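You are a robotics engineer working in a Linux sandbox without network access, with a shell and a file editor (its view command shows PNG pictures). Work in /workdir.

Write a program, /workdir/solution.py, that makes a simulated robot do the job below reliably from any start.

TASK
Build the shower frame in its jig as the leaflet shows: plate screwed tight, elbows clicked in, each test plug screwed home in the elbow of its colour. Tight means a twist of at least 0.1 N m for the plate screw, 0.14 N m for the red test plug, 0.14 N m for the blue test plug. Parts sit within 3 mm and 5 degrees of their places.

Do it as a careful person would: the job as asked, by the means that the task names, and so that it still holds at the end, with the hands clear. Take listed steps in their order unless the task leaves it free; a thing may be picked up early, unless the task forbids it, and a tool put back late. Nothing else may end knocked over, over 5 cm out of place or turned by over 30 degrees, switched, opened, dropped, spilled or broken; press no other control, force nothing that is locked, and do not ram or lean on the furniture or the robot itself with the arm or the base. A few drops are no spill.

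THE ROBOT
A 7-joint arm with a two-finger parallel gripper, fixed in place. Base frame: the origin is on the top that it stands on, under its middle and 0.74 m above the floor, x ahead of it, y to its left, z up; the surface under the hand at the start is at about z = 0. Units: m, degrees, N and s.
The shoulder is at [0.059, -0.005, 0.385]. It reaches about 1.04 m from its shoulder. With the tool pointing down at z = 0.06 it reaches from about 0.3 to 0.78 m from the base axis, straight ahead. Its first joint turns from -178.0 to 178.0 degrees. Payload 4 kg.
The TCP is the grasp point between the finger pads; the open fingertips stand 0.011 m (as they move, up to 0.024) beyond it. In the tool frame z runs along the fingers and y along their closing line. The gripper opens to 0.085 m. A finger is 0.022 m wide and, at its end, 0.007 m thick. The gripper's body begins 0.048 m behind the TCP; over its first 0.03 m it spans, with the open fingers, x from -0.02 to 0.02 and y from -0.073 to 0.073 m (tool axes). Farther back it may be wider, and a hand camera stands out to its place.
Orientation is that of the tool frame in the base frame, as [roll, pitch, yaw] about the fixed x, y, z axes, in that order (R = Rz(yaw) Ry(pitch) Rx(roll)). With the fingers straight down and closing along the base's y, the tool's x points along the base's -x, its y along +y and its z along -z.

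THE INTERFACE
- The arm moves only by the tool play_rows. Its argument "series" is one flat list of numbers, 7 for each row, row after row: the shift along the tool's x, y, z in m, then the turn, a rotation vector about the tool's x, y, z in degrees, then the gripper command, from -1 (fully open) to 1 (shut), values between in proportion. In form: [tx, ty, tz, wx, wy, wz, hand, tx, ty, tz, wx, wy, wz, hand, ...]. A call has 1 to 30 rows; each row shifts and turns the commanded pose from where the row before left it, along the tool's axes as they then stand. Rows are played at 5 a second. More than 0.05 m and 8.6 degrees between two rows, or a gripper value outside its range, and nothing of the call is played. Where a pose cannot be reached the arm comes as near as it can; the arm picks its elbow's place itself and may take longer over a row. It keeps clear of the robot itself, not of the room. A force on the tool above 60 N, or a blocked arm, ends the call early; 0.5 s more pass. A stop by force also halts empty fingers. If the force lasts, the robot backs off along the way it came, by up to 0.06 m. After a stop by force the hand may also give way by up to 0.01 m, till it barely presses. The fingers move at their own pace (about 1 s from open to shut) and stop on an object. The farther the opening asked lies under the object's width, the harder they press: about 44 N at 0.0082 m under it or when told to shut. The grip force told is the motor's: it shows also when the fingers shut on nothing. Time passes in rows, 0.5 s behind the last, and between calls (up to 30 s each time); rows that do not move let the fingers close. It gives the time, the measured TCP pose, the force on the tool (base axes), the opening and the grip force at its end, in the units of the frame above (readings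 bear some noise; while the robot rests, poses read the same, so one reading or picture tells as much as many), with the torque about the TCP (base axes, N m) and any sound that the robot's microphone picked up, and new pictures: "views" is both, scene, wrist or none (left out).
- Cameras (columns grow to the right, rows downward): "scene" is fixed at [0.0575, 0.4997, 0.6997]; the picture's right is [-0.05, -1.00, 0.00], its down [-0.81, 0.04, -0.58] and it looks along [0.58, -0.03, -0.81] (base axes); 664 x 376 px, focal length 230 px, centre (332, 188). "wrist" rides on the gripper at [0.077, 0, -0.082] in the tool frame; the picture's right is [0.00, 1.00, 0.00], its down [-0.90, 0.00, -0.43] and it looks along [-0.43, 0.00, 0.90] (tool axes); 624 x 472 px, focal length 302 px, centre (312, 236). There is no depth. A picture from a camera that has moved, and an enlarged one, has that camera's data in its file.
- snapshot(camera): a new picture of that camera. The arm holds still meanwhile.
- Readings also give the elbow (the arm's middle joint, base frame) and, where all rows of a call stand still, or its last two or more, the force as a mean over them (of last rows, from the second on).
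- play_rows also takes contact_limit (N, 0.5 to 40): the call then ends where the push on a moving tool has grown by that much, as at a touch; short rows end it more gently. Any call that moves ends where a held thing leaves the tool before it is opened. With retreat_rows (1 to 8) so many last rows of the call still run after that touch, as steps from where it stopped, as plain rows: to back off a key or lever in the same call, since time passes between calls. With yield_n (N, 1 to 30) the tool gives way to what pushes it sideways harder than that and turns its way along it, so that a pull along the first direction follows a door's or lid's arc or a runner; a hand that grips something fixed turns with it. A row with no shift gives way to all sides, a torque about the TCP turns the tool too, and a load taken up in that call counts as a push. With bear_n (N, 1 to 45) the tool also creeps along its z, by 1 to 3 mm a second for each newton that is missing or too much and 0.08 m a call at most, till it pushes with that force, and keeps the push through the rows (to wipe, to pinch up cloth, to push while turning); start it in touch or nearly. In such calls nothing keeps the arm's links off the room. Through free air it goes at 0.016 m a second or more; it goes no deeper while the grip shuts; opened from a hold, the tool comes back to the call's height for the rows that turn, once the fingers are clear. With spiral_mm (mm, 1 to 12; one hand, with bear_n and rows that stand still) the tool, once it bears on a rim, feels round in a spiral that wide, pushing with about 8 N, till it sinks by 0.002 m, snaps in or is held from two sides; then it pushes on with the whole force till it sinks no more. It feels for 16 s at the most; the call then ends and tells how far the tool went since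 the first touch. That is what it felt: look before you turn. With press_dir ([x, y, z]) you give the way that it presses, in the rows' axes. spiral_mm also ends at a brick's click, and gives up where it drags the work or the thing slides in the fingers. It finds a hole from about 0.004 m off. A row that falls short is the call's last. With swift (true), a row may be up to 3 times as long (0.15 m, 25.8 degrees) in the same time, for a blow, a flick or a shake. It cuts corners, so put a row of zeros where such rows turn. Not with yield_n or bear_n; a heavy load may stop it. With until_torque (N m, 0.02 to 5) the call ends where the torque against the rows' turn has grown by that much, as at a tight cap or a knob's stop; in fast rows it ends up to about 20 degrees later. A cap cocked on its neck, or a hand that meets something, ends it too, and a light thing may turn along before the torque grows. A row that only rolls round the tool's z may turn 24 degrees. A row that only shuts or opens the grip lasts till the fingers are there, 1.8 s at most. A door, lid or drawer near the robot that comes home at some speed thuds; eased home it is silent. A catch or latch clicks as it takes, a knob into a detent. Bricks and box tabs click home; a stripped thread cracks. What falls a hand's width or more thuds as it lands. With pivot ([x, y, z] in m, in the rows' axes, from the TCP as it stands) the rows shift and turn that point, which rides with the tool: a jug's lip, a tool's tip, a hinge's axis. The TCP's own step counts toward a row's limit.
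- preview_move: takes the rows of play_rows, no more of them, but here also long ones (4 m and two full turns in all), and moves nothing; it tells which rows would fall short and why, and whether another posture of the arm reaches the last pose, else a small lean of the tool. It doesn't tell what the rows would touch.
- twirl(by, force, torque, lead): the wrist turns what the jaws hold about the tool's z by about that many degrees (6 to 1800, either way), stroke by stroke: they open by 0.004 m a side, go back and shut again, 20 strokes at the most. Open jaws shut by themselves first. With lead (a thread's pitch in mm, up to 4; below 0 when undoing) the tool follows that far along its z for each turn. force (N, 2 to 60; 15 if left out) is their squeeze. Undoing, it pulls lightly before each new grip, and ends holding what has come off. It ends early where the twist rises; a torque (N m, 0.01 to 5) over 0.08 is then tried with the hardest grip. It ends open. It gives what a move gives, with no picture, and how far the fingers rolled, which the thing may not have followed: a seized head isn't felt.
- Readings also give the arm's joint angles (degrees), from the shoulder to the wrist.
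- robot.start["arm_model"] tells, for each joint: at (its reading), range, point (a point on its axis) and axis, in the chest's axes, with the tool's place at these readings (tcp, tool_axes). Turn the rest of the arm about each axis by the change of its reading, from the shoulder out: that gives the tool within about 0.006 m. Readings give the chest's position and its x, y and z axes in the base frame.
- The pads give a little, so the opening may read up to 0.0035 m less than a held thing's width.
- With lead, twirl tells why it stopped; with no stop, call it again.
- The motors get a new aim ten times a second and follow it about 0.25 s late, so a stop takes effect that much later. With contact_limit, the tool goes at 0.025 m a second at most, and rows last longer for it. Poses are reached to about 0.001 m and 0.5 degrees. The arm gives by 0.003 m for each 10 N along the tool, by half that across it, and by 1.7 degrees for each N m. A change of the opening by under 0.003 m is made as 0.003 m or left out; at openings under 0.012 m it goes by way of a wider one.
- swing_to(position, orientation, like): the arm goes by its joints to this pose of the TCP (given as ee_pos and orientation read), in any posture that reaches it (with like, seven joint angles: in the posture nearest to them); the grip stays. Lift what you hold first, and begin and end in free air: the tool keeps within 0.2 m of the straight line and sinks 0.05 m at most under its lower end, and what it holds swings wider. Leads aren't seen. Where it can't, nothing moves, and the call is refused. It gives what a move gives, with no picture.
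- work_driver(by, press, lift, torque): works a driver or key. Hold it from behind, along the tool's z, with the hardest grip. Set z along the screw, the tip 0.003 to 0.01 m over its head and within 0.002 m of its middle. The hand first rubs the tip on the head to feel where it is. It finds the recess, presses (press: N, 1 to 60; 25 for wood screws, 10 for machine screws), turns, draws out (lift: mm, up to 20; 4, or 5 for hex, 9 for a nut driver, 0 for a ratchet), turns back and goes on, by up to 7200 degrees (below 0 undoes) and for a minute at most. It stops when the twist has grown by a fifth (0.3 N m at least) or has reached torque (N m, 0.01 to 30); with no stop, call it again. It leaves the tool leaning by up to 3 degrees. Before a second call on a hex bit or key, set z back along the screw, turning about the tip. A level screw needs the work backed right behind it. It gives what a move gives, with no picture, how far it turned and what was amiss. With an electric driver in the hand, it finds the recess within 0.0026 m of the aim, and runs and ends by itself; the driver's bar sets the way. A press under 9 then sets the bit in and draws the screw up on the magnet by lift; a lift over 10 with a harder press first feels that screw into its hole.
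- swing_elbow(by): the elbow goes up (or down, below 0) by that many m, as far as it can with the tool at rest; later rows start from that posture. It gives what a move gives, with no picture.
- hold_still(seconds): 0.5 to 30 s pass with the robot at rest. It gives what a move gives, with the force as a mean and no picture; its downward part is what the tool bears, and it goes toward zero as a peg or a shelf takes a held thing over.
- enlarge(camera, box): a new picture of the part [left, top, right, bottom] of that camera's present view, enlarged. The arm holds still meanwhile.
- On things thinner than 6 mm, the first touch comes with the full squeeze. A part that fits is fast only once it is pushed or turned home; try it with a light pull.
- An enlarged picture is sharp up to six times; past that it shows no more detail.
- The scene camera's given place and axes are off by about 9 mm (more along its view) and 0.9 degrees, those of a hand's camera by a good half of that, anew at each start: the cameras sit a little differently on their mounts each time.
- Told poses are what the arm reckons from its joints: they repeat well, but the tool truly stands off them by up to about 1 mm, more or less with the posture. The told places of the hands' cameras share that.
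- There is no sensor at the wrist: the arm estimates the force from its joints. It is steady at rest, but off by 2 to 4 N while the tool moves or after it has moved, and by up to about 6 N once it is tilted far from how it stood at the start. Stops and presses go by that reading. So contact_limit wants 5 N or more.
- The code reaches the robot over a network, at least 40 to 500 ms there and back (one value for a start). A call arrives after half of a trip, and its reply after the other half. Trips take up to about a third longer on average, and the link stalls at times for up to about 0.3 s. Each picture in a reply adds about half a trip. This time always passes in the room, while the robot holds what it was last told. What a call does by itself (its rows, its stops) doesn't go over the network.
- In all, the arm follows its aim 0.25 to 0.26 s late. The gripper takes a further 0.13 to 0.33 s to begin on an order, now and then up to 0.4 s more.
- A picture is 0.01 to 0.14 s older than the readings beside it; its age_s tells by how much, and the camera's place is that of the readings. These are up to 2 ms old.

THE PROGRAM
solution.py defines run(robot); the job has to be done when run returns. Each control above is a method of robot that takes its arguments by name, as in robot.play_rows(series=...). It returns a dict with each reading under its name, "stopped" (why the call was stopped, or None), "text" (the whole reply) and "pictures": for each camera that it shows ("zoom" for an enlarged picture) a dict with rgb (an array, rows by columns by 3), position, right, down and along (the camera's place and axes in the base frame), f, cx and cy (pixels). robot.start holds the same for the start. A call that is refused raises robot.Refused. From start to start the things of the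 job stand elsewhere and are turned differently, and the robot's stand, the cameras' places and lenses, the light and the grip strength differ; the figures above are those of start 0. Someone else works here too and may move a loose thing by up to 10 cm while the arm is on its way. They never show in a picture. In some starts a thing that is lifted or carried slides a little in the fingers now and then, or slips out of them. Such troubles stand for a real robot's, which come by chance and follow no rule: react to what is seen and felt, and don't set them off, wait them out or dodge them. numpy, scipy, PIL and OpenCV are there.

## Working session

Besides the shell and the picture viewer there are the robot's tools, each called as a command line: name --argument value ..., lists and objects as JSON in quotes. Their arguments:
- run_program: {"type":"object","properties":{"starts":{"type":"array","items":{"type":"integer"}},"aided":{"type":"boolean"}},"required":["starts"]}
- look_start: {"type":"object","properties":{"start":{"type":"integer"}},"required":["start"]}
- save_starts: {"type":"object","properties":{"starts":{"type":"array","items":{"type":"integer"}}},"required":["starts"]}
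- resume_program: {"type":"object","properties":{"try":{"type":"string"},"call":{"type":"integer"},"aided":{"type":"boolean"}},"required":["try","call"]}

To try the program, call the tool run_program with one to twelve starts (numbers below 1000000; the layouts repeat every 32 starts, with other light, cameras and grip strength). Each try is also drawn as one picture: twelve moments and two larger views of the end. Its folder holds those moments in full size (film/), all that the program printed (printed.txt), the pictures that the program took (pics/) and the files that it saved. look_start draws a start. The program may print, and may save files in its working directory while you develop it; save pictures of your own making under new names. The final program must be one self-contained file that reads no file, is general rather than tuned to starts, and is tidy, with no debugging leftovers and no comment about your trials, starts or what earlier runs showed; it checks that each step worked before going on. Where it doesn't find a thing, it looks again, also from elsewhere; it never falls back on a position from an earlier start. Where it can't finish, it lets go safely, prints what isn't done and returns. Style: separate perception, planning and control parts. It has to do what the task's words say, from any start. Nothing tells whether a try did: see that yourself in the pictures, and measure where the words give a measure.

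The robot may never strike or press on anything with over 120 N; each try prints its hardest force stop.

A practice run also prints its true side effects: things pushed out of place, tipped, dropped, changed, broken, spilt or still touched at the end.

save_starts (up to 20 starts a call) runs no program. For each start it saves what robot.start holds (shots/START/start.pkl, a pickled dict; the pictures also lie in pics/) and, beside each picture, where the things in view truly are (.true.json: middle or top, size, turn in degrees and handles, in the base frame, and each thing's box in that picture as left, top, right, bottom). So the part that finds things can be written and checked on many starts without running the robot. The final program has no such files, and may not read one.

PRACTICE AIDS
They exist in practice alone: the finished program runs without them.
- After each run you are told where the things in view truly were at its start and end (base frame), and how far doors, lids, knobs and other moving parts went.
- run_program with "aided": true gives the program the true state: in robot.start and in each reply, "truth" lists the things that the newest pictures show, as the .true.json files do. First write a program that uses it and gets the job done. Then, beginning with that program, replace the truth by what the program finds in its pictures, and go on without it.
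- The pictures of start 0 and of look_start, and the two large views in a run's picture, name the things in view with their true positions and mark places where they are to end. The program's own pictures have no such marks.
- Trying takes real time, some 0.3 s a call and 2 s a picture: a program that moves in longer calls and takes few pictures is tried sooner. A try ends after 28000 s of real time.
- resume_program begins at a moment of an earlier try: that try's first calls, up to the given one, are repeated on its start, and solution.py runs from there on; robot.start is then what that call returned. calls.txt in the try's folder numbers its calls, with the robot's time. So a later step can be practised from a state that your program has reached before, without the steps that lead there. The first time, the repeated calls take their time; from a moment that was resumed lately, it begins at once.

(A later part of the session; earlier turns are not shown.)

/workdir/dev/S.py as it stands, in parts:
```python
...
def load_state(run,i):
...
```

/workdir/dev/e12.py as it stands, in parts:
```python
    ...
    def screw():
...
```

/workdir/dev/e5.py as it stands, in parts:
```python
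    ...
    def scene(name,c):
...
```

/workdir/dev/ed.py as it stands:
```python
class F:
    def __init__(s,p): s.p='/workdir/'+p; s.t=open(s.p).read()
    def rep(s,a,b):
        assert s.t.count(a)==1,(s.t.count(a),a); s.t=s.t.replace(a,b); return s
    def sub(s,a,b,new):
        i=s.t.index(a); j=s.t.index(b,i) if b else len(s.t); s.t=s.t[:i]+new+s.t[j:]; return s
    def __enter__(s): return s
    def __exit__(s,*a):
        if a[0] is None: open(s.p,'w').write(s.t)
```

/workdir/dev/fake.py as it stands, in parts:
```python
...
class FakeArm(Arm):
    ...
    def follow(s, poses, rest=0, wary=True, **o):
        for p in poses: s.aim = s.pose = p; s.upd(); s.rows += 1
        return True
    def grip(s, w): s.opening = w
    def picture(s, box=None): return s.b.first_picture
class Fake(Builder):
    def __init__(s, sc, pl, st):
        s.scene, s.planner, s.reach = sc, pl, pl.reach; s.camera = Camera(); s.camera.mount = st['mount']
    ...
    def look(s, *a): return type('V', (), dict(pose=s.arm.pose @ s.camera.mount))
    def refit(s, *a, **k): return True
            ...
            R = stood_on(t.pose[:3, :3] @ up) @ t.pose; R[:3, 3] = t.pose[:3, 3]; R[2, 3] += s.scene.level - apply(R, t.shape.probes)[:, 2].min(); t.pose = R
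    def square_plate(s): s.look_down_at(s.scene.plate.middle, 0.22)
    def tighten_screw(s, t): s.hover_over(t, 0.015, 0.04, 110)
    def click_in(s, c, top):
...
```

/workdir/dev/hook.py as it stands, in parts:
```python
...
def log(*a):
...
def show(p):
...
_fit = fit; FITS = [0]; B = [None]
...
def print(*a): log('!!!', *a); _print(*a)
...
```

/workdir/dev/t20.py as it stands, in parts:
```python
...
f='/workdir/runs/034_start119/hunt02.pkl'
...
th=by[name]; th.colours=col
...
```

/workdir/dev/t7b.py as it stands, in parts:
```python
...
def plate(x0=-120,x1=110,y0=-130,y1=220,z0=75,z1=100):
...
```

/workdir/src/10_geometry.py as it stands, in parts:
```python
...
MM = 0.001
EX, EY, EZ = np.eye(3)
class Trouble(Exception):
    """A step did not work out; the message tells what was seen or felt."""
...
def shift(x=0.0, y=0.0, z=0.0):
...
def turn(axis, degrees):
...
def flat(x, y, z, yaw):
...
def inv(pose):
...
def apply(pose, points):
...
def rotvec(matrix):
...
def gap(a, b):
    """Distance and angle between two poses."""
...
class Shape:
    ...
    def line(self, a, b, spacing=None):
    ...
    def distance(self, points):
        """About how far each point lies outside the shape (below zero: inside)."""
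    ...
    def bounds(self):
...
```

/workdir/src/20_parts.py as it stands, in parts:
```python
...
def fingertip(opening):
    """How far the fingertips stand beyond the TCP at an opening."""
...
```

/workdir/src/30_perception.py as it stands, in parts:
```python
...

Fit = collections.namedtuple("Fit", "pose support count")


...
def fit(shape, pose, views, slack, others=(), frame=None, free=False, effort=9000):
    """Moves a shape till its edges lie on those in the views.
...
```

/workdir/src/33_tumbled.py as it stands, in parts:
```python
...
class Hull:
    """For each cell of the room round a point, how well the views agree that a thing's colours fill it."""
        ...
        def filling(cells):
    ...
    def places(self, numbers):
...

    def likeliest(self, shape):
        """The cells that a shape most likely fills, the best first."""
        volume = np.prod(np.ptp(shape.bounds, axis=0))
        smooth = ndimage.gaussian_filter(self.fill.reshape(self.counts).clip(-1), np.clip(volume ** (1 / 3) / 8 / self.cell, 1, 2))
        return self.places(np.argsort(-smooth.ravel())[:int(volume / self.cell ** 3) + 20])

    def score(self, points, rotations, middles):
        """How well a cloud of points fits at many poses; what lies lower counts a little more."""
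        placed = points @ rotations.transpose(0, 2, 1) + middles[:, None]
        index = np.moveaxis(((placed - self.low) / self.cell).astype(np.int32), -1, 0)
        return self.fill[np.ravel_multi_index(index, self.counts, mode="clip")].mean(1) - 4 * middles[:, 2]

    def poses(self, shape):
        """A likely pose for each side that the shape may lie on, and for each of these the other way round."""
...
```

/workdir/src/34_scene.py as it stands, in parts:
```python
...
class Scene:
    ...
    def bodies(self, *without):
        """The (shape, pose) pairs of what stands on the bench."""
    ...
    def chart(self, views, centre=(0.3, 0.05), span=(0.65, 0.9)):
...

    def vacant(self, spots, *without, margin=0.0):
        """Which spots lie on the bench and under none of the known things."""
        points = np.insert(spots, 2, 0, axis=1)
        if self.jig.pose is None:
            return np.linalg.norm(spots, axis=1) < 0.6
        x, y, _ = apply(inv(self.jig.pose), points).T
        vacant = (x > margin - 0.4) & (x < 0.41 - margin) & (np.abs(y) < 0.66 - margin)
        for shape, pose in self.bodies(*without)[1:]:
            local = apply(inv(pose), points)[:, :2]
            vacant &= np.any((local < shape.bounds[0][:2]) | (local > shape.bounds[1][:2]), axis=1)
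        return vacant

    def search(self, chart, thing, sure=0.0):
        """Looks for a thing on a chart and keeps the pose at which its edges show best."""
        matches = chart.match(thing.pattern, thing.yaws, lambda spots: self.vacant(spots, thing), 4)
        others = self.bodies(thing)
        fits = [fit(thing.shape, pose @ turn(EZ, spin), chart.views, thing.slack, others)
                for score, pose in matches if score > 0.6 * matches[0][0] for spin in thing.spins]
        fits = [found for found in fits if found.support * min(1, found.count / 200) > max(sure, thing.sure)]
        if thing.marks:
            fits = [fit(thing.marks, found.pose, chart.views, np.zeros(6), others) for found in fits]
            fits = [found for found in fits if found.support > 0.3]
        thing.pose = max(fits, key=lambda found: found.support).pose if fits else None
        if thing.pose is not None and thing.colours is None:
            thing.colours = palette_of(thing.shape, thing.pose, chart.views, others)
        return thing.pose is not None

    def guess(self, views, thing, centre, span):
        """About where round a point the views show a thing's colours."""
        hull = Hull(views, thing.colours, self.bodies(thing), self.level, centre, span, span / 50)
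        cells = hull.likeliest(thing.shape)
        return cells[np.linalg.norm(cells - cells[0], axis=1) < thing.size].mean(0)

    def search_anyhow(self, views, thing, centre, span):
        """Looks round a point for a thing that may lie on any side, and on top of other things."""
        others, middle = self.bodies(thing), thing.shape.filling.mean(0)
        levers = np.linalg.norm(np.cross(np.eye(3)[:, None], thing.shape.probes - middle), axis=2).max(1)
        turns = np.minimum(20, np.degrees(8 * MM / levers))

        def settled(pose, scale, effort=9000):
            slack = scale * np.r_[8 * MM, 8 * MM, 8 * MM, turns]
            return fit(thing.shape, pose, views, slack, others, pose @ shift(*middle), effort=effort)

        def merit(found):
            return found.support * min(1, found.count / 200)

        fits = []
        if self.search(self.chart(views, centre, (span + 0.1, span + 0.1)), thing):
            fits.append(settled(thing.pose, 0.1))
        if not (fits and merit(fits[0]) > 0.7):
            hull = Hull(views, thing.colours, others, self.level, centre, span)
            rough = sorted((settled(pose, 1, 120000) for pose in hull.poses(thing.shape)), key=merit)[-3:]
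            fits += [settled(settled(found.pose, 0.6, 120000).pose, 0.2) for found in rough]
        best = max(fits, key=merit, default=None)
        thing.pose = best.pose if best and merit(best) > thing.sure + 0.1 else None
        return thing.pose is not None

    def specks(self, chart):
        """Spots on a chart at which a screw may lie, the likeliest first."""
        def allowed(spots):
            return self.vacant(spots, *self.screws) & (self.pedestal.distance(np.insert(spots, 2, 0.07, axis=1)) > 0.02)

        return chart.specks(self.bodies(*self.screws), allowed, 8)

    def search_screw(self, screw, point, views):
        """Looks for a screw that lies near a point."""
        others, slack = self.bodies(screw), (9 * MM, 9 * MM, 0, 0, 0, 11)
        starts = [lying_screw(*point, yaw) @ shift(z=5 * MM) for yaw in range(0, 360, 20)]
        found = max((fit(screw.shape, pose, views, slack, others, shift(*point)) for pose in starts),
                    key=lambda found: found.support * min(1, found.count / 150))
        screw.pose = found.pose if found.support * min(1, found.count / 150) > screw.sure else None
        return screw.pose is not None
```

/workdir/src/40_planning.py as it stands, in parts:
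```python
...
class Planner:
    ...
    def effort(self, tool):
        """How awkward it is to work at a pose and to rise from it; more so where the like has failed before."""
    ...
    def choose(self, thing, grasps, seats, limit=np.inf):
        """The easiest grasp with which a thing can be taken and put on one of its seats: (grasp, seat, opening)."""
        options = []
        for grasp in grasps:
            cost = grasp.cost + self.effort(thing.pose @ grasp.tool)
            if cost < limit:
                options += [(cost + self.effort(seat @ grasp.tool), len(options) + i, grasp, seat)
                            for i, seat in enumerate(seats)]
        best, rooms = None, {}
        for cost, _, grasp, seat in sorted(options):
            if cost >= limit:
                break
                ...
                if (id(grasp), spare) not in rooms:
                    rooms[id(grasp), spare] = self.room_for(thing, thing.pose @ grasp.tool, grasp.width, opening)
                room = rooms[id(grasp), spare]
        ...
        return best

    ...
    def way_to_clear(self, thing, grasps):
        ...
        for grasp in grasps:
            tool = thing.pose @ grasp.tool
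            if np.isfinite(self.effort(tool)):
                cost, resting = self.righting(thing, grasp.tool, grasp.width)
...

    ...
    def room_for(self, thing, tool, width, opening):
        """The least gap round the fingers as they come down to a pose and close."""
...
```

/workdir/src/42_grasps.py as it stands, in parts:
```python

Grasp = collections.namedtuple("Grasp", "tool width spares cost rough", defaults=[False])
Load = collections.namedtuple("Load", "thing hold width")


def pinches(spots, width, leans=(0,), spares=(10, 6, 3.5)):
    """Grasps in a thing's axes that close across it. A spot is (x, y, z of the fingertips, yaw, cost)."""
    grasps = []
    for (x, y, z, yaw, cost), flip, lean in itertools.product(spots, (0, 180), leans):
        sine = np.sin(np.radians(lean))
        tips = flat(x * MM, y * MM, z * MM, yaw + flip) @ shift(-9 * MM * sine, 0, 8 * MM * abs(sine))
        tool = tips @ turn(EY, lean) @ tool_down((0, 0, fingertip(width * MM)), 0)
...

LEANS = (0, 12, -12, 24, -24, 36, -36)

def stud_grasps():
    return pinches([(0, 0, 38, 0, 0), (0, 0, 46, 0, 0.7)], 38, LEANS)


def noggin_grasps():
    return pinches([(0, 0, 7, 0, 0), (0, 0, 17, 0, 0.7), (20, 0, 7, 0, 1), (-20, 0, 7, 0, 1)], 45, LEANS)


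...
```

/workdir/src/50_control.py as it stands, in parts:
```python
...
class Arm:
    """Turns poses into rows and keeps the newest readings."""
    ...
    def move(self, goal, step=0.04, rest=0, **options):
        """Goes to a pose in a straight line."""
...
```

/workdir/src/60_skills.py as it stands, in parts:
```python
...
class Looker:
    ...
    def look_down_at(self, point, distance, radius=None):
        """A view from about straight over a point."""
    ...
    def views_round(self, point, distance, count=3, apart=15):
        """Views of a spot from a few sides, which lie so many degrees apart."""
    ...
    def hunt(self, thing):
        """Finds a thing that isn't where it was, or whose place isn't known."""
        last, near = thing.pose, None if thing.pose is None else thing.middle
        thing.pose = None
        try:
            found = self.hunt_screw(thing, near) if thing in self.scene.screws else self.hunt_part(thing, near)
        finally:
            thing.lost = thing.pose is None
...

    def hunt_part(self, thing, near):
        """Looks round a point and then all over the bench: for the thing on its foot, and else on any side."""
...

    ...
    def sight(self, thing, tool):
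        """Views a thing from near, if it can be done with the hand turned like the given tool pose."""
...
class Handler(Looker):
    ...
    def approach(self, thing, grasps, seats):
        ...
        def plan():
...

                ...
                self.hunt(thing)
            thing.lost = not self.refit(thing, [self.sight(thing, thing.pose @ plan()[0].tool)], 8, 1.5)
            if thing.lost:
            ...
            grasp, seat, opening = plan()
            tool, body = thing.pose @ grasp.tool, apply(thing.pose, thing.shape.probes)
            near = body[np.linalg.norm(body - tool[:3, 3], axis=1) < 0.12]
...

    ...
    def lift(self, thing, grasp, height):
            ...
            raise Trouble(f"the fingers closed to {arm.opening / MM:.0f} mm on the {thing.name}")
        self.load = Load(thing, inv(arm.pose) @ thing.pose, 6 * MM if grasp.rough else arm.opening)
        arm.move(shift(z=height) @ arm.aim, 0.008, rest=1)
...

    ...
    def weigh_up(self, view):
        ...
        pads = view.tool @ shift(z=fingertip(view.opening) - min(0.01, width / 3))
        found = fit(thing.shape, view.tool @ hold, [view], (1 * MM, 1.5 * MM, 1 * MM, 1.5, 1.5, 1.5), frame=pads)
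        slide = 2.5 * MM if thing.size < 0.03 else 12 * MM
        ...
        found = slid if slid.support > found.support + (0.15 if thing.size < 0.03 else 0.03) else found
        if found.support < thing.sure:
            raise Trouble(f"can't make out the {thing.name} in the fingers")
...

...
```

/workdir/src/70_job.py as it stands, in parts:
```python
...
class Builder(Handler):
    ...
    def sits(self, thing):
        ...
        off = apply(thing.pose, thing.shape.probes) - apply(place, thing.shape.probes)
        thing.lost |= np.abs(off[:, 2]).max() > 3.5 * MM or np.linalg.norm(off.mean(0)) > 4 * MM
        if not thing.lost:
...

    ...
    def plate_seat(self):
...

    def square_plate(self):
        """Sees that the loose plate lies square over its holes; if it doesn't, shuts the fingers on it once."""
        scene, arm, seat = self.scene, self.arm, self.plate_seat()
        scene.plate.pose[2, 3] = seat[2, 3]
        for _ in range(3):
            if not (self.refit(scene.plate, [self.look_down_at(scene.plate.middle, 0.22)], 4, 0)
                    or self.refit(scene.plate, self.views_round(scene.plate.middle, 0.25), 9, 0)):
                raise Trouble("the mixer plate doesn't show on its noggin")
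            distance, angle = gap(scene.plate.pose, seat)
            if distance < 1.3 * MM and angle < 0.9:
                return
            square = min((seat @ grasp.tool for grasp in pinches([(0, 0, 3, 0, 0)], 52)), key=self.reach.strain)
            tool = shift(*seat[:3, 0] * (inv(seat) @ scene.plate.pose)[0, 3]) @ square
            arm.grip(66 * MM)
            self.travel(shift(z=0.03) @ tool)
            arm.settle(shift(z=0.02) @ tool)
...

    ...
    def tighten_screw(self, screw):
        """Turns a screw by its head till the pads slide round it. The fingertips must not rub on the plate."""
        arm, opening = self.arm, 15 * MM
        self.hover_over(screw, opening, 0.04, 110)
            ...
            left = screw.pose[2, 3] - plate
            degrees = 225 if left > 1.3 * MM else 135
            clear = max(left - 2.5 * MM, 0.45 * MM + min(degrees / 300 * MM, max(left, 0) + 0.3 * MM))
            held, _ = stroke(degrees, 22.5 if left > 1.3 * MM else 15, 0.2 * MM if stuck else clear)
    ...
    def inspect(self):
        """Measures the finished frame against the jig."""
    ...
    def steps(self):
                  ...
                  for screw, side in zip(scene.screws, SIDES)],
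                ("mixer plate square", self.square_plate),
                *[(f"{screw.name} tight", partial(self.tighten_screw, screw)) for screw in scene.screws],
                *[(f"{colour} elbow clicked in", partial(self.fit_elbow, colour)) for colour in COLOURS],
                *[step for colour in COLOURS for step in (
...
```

View /tmp/a.png

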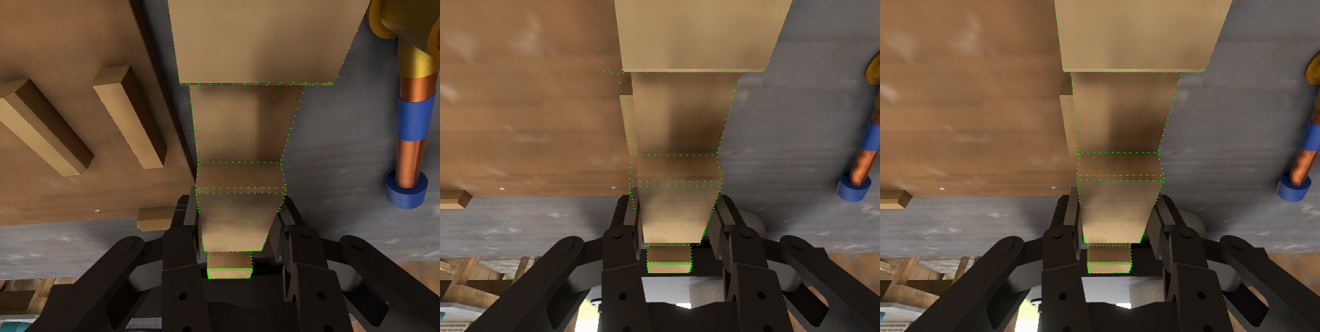

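```bash
cd /workdir/dev && python - <<'E'
from ed import F
with F('src/60_skills.py') as f:
    f.sub('        found = fit(thing.shape, view.tool @ hold, [view], (1 * MM','        if found.support < thing.sure:','''
        def settled(pose, slide, sag):
            return fit(thing.shape, pose, [view], (slide, 1.5 * MM, slide, 1.5, sag, 1.5), frame=pads)

        found = settled(view.tool @ hold, MM, 1.5)
        slid = settled(settled(view.tool @ hold, 2.5 * MM if thing.size < 0.03 else 14 * MM, 10).pose, MM, 1.5)
        found = slid if slid.support > found.support + (0.15 if thing.size < 0.03 else 0.03) else found
''')
    f.rep('self.sight(thing, thing.pose @ plan()[0].tool)','self.sight(thing, plan()[0].on(thing))')
    f.rep('tool, body = thing.pose @ grasp.tool,','tool, body = grasp.on(thing),')
    f.rep('''        tool = thing.pose @ grasp.tool
        arm.settle''','''        tool = grasp.on(thing)
        arm.settle''')
    f.rep('Load(thing, inv(arm.pose) @ thing.pose, 6 * MM','Load(thing, grasp.askew @ inv(arm.pose) @ thing.pose, 6 * MM')
    f.rep('''        last, near = thing.pose, None if thing.pose is None else thing.middle
''','''        last, near = thing.pose, None if thing.pose is None else thing.middle
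''')
    f.rep('self.hunt_part(thing, near)\n','self.hunt_part(thing, near, last)\n')
    f.rep('def hunt_part(self, thing, near):','def hunt_part(self, thing, near, last):')
    f.rep('''                return True
            if thing.colours is not None:
''','''                return True
            if centre is near and scene.search_from(views, thing, [last], 0.6):
                return True
            if thing.colours is not None:
''')
with F('src/34_scene.py') as f:
    f.sub('    def search_anyhow(','    def specks(','''    def search_anyhow(self, views, thing, centre, span):
        """Looks round a point for a thing that may lie on any side, and on top of other things."""
        on_foot = [thing.pose] if self.search(self.chart(views, centre, (span + 0.1, span + 0.1)), thing) else []
        if self.search_from(views, thing, on_foot, 0.7):
            return True
        hull = Hull(views, thing.colours, self.bodies(thing), self.level, centre, span)
        return self.search_from(views, thing, [*on_foot, *hull.poses(thing.shape)], thing.sure + 0.1)

    def search_from(self, views, thing, poses, sure):
        """Fits a thing freely, starting from each of some rough poses, and keeps the best if that is good enough."""
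        others, middle = self.bodies(thing), thing.shape.filling.mean(0)
        levers = np.linalg.norm(np.cross(np.eye(3)[:, None], thing.shape.probes - middle), axis=2).max(1)
        slack = np.r_[8 * MM, 8 * MM, 8 * MM, np.minimum(20, np.degrees(8 * MM / levers))]

        def settled(pose, scale, effort):
            return fit(thing.shape, pose, views, scale * slack, others, pose @ shift(*middle), effort=effort)

        rough = sorted((settled(pose, 1, 120000) for pose in poses), key=lambda found: found.merit)[-3:]
        fits = [settled(settled(found.pose, 0.6, 120000).pose, 0.2, 9000) for found in rough]
        best = max(fits, key=lambda found: found.merit, default=None)
        thing.pose = best.pose if best and best.merit > sure else None
        return thing.pose is not None

''')
    f.rep('if found.support * min(1, found.count / 200) > max(sure','if found.merit > max(sure')
    f.rep('''                    key=lambda found: found.support * min(1, found.count / 150))
        screw.pose = found.pose if found.support * min(1, found.count / 150) > screw.sure else None''','''                    key=lambda found: found.merit)
        screw.pose = found.pose if found.merit > screw.sure else None''')
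    f.rep('''        hull = Hull(views, thing.colours, self.bodies(thing), self.level, centre, span, span / 50)
        cells = hull.likeliest(thing.shape)
''','''        hull = Hull(views, thing.colours, self.bodies(thing), self.level, centre, span, span / 50)
        cells = hull.likeliest(thing.shape, lambda cells: self.on_bench(cells[:, :2]))
''')
    f.sub('    def vacant(','    def search(','''    def on_bench(self, spots, margin=0.0):
        """Which spots lie on the bench, and not under the robot's own foot."""
        if self.jig.pose is None:
            return np.linalg.norm(spots, axis=1) < 0.6
        x, y, _ = apply(inv(self.jig.pose), np.insert(spots, 2, 0, axis=1)).T
        return ((x > margin - 0.4) & (x < 0.41 - margin) & (np.abs(y) < 0.66 - margin)
                & (self.pedestal.distance(np.insert(spots, 2, 0.05, axis=1)) > 0.015))

    def vacant(self, spots, *without, margin=0.0):
        """Which spots lie on the bench and under none of the known things."""
        vacant = self.on_bench(spots, margin)
        for shape, pose in self.bodies(*without)[1:]:
            local = apply(inv(pose), np.insert(spots, 2, 0, axis=1))[:, :2]
            vacant &= np.any((local < shape.bounds[0][:2]) | (local > shape.bounds[1][:2]), axis=1)
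        return vacant

''')
with F('src/33_tumbled.py') as f:
    f.sub('    def likeliest(','    def score(','''    def likeliest(self, shape, allowed=None):
        """The cells that a shape most likely fills, the best first."""
        volume = np.prod(np.ptp(shape.bounds, axis=0)) / self.cell ** 3
        smooth = ndimage.gaussian_filter(self.fill.reshape(self.counts).clip(-1), np.clip(volume ** (1 / 3) / 8, 1, 2))
        if allowed:
            smooth[~allowed(self.places(np.arange(0, smooth.size, self.counts[2]))).reshape(self.counts[:2])] = -3
        return self.places(np.argsort(-smooth.ravel())[:int(volume) + 20])

''')
with F('src/30_perception.py') as f:
    f.rep('''Fit = collections.namedtuple("Fit", "pose support count")
''','''class Fit(collections.namedtuple("Fit", "pose support count")):
    @property
    def merit(self):
        """The support, made less if only a few edge points were in sight."""
        return self.support * min(1, self.count / 170)
''')
with F('src/40_planning.py') as f:
    f.rep('cost = grasp.cost + self.effort(thing.pose @ grasp.tool)','cost = grasp.cost + self.effort(grasp.on(thing))')
    f.rep('self.room_for(thing, thing.pose @ grasp.tool, grasp.width, opening)','self.room_for(thing, grasp.on(thing), grasp.width, opening)')
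    f.t=f.t.replace('tool = thing.pose @ grasp.tool','tool = grasp.on(thing)')
with F('src/42_grasps.py') as f:
    f.rep('''Grasp = collections.namedtuple("Grasp", "tool width spares cost rough", defaults=[False])
Load = collections.namedtuple("Load", "thing hold width")
''','''Load = collections.namedtuple("Load", "thing hold width")


class Grasp(collections.namedtuple("Grasp", "tool width spares cost rough askew", defaults=[False, np.eye(4)])):
    """The tool's pose in a thing's axes. The hand may come askew to that; closing then tips the thing into line."""

    def on(self, thing):
        return thing.pose @ self.tool @ self.askew
''')
    f.rep('''LEANS = (''','''def or_askew(grasps):
    """The grasps, and the same with the hand tipped sideways, away from something that stands close by."""
    def tipped(grasp, degrees):
        tips = shift(z=fingertip(grasp.width) - 6 * MM)
        return grasp._replace(askew=tips @ turn(EX, degrees) @ inv(tips), cost=grasp.cost + abs(degrees) / 4,
                              spares=[grasp.spares[-1] + abs(degrees) / 8 * MM])

    return grasps + [tipped(grasp, degrees) for grasp in grasps if grasp.cost < 1.3 for degrees in (7, -7, 13, -13)]


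LEANS = (''')
    f.rep('return pinches([(0, 0, 38, 0, 0), (0, 0, 46, 0, 0.7)], 38, LEANS)','return or_askew(pinches([(0, 0, 38, 0, 0), (0, 0, 46, 0, 0.7)], 38, LEANS))')
    f.rep('return pinches([(0, 0, 7, 0, 0), (0, 0, 17, 0, 0.7), (20, 0, 7, 0, 1), (-20, 0, 7, 0, 1)], 45, LEANS)',
          'return or_askew(pinches([(0, 0, 7, 0, 0), (0, 0, 18, 0, 0.7), (20, 0, 7, 0, 1), (-20, 0, 7, 0, 1)], 45, LEANS))')
with F('src/70_job.py') as f:
    f.rep('np.abs(off[:, 2]).max() > 3.5 * MM or np.linalg.norm(off.mean(0)) > 4 * MM','off[:, 2].max() > 3.5 * MM or np.hypot(*off.mean(0)[:2]) > 4 * MM')
E
cat > t22.py <<'E'
from fake import *
for run in ('034_start118','034_start120'):
    st,sc,pl=load_state(run,4); th=sc.clip_noggin; p0=th.pose
    for d in (0,0.003,0.006):
        th.pose=shift(y=-d)@p0; t=time.time()
        c=pl.choose(th,noggin_grasps(),[sc.jig.pose@flat(-.06,0,.046,y) for y in (90,-90)])
        print(d,c and (c[0].cost,c[2],np.degrees(rotvec(c[0].askew)),pl.room_for(th,c[0].on(th),c[0].width,c[2])),round(time.time()-t))
E
python t22.py; python t20.py | tail -2
```

```text
0 None 1
0.003 None 1
0.006 None 1
0 None 0
0.003 None 0
0.006 None 0
True [155.25 649.36  19.44] 71.45358498839572 89.8337325124843
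anyhow 273 MB peak; now 195 cpu 40
```

```bash
cd /workdir/dev && cat >> t22.py <<'E'
th.pose=p0
for g in noggin_grasps():
    if g.cost<4.1 and abs(g.tool[0,2])<0.01 and abs(g.tool[0,3])<0.001 and np.isfinite(pl.effort(g.on(th))):
        w=g.width+2*g.spares[-1]
        print(round(g.cost,1),np.degrees(rotvec(g.askew))[0].round(),round(w*1e3),'room',round(1e3*pl.room_for(th,g.on(th),g.width,w),1),'seat',[(round(pl.effort(s@g.tool),1),round(1e3*pl.room_for(th,s@g.tool,g.width,min(w,g.width+.008)),1)) for s in [sc.jig.pose@flat(-.06,0,.046,y) for y in (90,-90)]])
E
python t22.py | tail -n +7
```

```text
0.0 0.0 52 room -2.3 seat [(inf, -inf), (inf, -inf)]
0.0 0.0 52 room -2.3 seat [(inf, -inf), (inf, -inf)]
0.7 0.0 52 room 1.1 seat [(inf, -inf), (inf, -inf)]
0.7 0.0 52 room 1.1 seat [(inf, -inf), (inf, -inf)]
1.8 -7.0 54 room 1.5 seat [(inf, -inf), (inf, -inf)]
3.2 -13.0 55 room 1.6 seat [(inf, -inf), (inf, -inf)]
1.8 7.0 54 room 1.5 seat [(inf, -inf), (inf, -inf)]
3.2 13.0 55 room 1.6 seat [(inf, -inf), (inf, -inf)]
2.5 -7.0 54 room 6.7 seat [(inf, -inf), (inf, -inf)]
4.0 -13.0 55 room 9.3 seat [(inf, -inf), (inf, -inf)]
2.5 7.0 54 room 6.7 seat [(inf, -inf), (inf, -inf)]
4.0 13.0 55 room 9.3 seat [(inf, -inf), (inf, -inf)]
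```

```bash
cd /workdir/dev && sed -i 's/for grasp in grasps if grasp.cost < 1.3 for degrees/for grasp in grasps for degrees/' ../src/42_grasps.py && python t22.py | head -6; ls ../runs/*/survey.pkl | sed 's/.*start//; s/\/.*//' | awk '{print $1%32}' | sort -n | uniq | tr '\n' ' '; echo; ls ../runs/*/state01.pkl | sed 's/.*start//; s/\/.*//' | awk '{print $1%32}' | sort -n | uniq | tr '\n' ' '
```

```text
0 (3.41, 0.05375, array([-7.,  0.,  0.]), np.float64(0.00505583683292387)) 1
0.003 (3.41, 0.05375, array([-7.,  0.,  0.]), np.float64(0.0020982695341932936)) 2
0.006 (5.39, 0.05525, array([-13.,   0.,   0.]), np.float64(0.00486199350695278)) 2
0 (3.8899999999999997, 0.05375, array([-7.,  0.,  0.]), np.float64(0.0015471051730676262)) 0
0.003 (5.39, 0.05525, array([-13.,   0.,   0.]), np.float64(0.005021547881141709)) 0
0.006 (5.39, 0.05525, array([-13.,   0.,   0.]), np.float64(0.0033262487153930195)) 1
0 2 4 5 6 7 8 9 10 11 13 15 16 17 18 19 20 21 22 23 24 30 
0 2 4 5 6 7 8 9 10 11 13 15 16 17 18 19 20 22 23 24 
```

```bash
cd /workdir && cat > dev/e15.py <<'E'
_roll = Arm.roll
def roll(s, degrees, *a, **k):
    r = _roll(s, degrees, *a, **k)
    if degrees < 0:
        b = B[0]; pl = b.scene.plate
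        f = _fit(pl.shape, pl.pose, [b.look()], (2*MM, 2*MM, 0, 0, 0, 2), b.scene.bodies(pl))
        log(f'PLATE {show(f.pose)} s{f.support:.2f} n{f.count} screws', [show(t.pose) for t in b.scene.screws], f'tip {s.pose[2,3]*1e3 - fingertip(0.015)*1e3:.1f}')
    return r
Arm.roll = roll
E
python dev/build.py dev/hook.py dev/e15.py STOP=11 @034_start112:9
```

```text
try 034_start112 call 286
```

resume_program --try "034_start112" --call 286 --aided true

```text
start 112: the program ran to its end; ended at 1081 s after 228 calls; force stops 0; side effects: none; picture: runs/035_start112/film.png
truly, at the start (base frame, m): housed stud middle [0.283, 0.704, 0.032], turned -172.0 degrees; housed stud middle [0.266, -0.036, 0.032], turned 4.0 degrees; drilled noggin middle [0.377, 0.557, 0.016], turned -173.0 degrees; clip noggin middle [0.261, 0.448, 0.029], turned -174.0 degrees; mixer plate middle [0.475, 0.284, 0.01], turned -95.0 degrees; plate screw middle [0.463, 0.151, 0.004], turned 17.0 degrees; red elbow tail middle [0.326, -0.164, 0.02], turned 92.0 degrees; red test plug middle [0.44, -0.091, 0.019], turned 158.0 degrees; blue elbow tail middle [0.241, -0.104, 0.02], turned -92.0 degrees; blue test plug middle [0.45, -0.231, 0.019], turned -166.0 degrees; leaflet middle [0.626, 0.173, 0.133], turned -90.0 degrees
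truly, at the end (base frame, m): housed stud middle [0.295, 0.351, 0.047], turned -180.0 degrees; housed stud middle [0.295, 0.081, 0.047], turned 0.0 degrees; drilled noggin middle [0.354, 0.216, 0.062], turned -90.0 degrees; clip noggin middle [0.235, 0.216, 0.075], turned -90.0 degrees; mixer plate middle [0.354, 0.216, 0.087], turned -90.0 degrees; plate screw middle [0.354, 0.241, 0.075], turned 36.0 degrees; red elbow tail middle [0.326, -0.164, 0.02], turned 92.0 degrees; plate screw middle [0.354, 0.191, 0.075], turned 65.0 degrees; blue elbow tail middle [0.241, -0.104, 0.02], turned -92.0 degrees; blue test plug middle [0.45, -0.231, 0.019], turned -166.0 degrees; leaflet middle [0.626, 0.173, 0.133], turned -90.0 degrees
```

```bash
cd /workdir && grep "PLATE\|===\|same\|!!!" runs/035_start112/log.txt | sed 's/screws.*tip/tip/; s/PLATE //; s/ 77.7 / /; s/ t0.0//' | tr '\n' '|' | sed 's/|  same False//g; s/|  same True/ SAME/g' | tr '|' '\n' | cut -c1-80
```

```text
=== 9 first plate screw tight (call 286, cpu 1)
(356.9 216.7 y-90.30) s0.64 n580 tip 84.4
(355.6 217.1 y-89.54) s0.62 n586 tip 84.0
(355.7 216.8 y-89.50) s0.62 n576 tip 82.1
(355.7 216.9 y-89.49) s0.63 n576 tip 82.1
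(355.5 216.9 y-89.49) s0.61 n576 tip 82.2
(355.4 216.7 y-89.43) s0.62 n574 tip 82.5
(355.2 217.0 y-89.34) s0.62 n571 tip 82.2
(355.2 216.6 y-89.33) s0.60 n563 tip 82.4
(355.1 216.8 y-89.30) s0.63 n558 tip 81.7
(355.0 217.0 y-89.32) s0.63 n552 tip 81.9
(355.0 216.9 y-89.49) s0.65 n560 tip 82.4 SAME
(355.1 217.0 y-89.39) s0.63 n556 tip 81.9 SAME
(355.2 217.0 y-89.45) s0.65 n557 tip 80.9
(355.4 216.8 y-89.53) s0.65 n552 tip 81.4
(355.0 216.7 y-89.45) s0.64 n554 tip 81.3
(355.1 217.1 y-89.50) s0.65 n546 tip 81.3
=== 10 second plate screw tight (call 400, cpu 3)
(355.1 217.2 y-89.37) s0.63 n594 tip 84.1
(354.9 217.0 y-89.37) s0.63 n588 tip 83.2
(354.8 216.9 y-89.49) s0.64 n586 tip 83.4
(354.6 216.3 y-89.76) s0.61 n575 tip 82.1
(354.6 216.7 y-89.52) s0.65 n576 tip 82.3
(354.7 216.9 y-89.86) s0.64 n576 tip 82.0
(354.7 216.9 y-89.58) s0.65 n576 tip 82.2
(354.7 217.0 y-89.77) s0.65 n574 tip 82.1
(354.4 217.0 y-89.53) s0.64 n570 tip 82.0
(354.5 216.8 y-89.57) s0.65 n560 tip 81.6
(354.9 216.7 y-89.62) s0.65 n564 tip 81.5 SAME
(354.6 217.1 y-89.58) s0.65 n562 tip 81.6 SAME
(354.9 216.8 y-89.61) s0.63 n558 tip 81.0
(354.6 216.7 y-89.63) s0.65 n555 tip 81.2
(355.1 217.2 y-89.65) s0.64 n561 tip 81.4
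(354.9 216.9 y-89.65) s0.64 n561 tip 81.4
```

```bash
cd /workdir/dev && python - <<'E'
from ed import F
with F('src/70_job.py') as f:
    f.sub('    def square_plate(','            square = min(','''    def square_plate(self):
        """Sees that the loose plate lies square over its holes; if it doesn't, shuts the fingers on it."""
        scene, arm = self.scene, self.arm
        scene.plate.pose[2, 3] = self.plate_seat()[2, 3]
        for tries in range(3):
            views = [self.look_down_at(scene.plate.middle, 0.22)]
            if not (self.refit(scene.plate, views, 4, 0)
                    or self.refit(scene.plate, self.views_round(scene.plate.middle, 0.25), 9, 0)):
                raise Trouble("the mixer plate doesn't show on its noggin")
            self.refit(scene.drilled_noggin, views, 2, 0)
            seat = self.plate_seat()
            distance, angle = gap(scene.plate.pose, seat)
            if distance < 1.3 * MM and angle < 0.7 or tries == 2:
                break
''')
    f.sub('    def tighten_screw(','        arm, opening = self.arm, 15','''    def turn_screw(self, screw, tight):
        """Turns a screw by its head till that is just over the plate, or else on till the pads slide round it."""
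''')
    f.rep('''            degrees = 225 if left > 1.3 * MM else 135
''','''            if left < 1.3 * MM and not tight:
                return arm.move(shift(z=0.04) @ arm.aim, 0.01)
            degrees = 225 if left > 1.3 * MM else 135
''')
    f.rep('''                ("mixer plate square", self.square_plate),
                *[(f"{screw.name} tight", partial(self.tighten_screw, screw)) for screw in scene.screws],
''','''                *[(f"{screw.name} run down", partial(self.turn_screw, screw, False)) for screw in scene.screws],
                ("mixer plate square", self.square_plate),
                *[(f"{screw.name} tight", partial(self.turn_screw, screw, True)) for screw in scene.screws],
''')
E
sed -i 's/def tighten_screw(s, t):/def turn_screw(s, t, tight):/' fake.py
cd .. && python dev/build.py dev/hook.py
cat > dev/R <<'E'
#!/bin/bash
# R run : troubles, per-step call counts
for d in /workdir/runs/$1*; do echo "${d##*/} $(grep '^===' $d/log.txt | sed 's/=== \([0-9]*\).*call \([0-9]*\),.*/\2/' | awk 'NR>1{printf "%d ", $1-p}{p=$1}') $(grep '^===' $d/log.txt | tail -1 | grep -o 'cpu [0-9]*') sounds: $(grep -o 'heard.\{0,14\}' $d/log.txt | tr -cd 'a-z \n' | sed 's/heard *//' | cut -d' ' -f1 | tr '\n' ' ')"; done
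E
chmod +x dev/R; dev/R 034_start11[2-5]
```

```text
034_start112 25 38 25 25 26 24 59 61 3 110 97 33 33 21 67 20 75  cpu 101 sounds: snap snap 
034_start113 26 24 24 48 27 23 44 75 3 98 97 35 32 20 95 40 75  cpu 142 sounds: snap snap 
034_start114 25 70 24 25 25 24 44 64 3 98 97 34 32 23 66 20 77  cpu 90 sounds: snap snap 
034_start115 26 24 24 26 26 23 44 61 3 98 97 33 33 21 67 20 80  cpu 99 sounds: snap snap 
```

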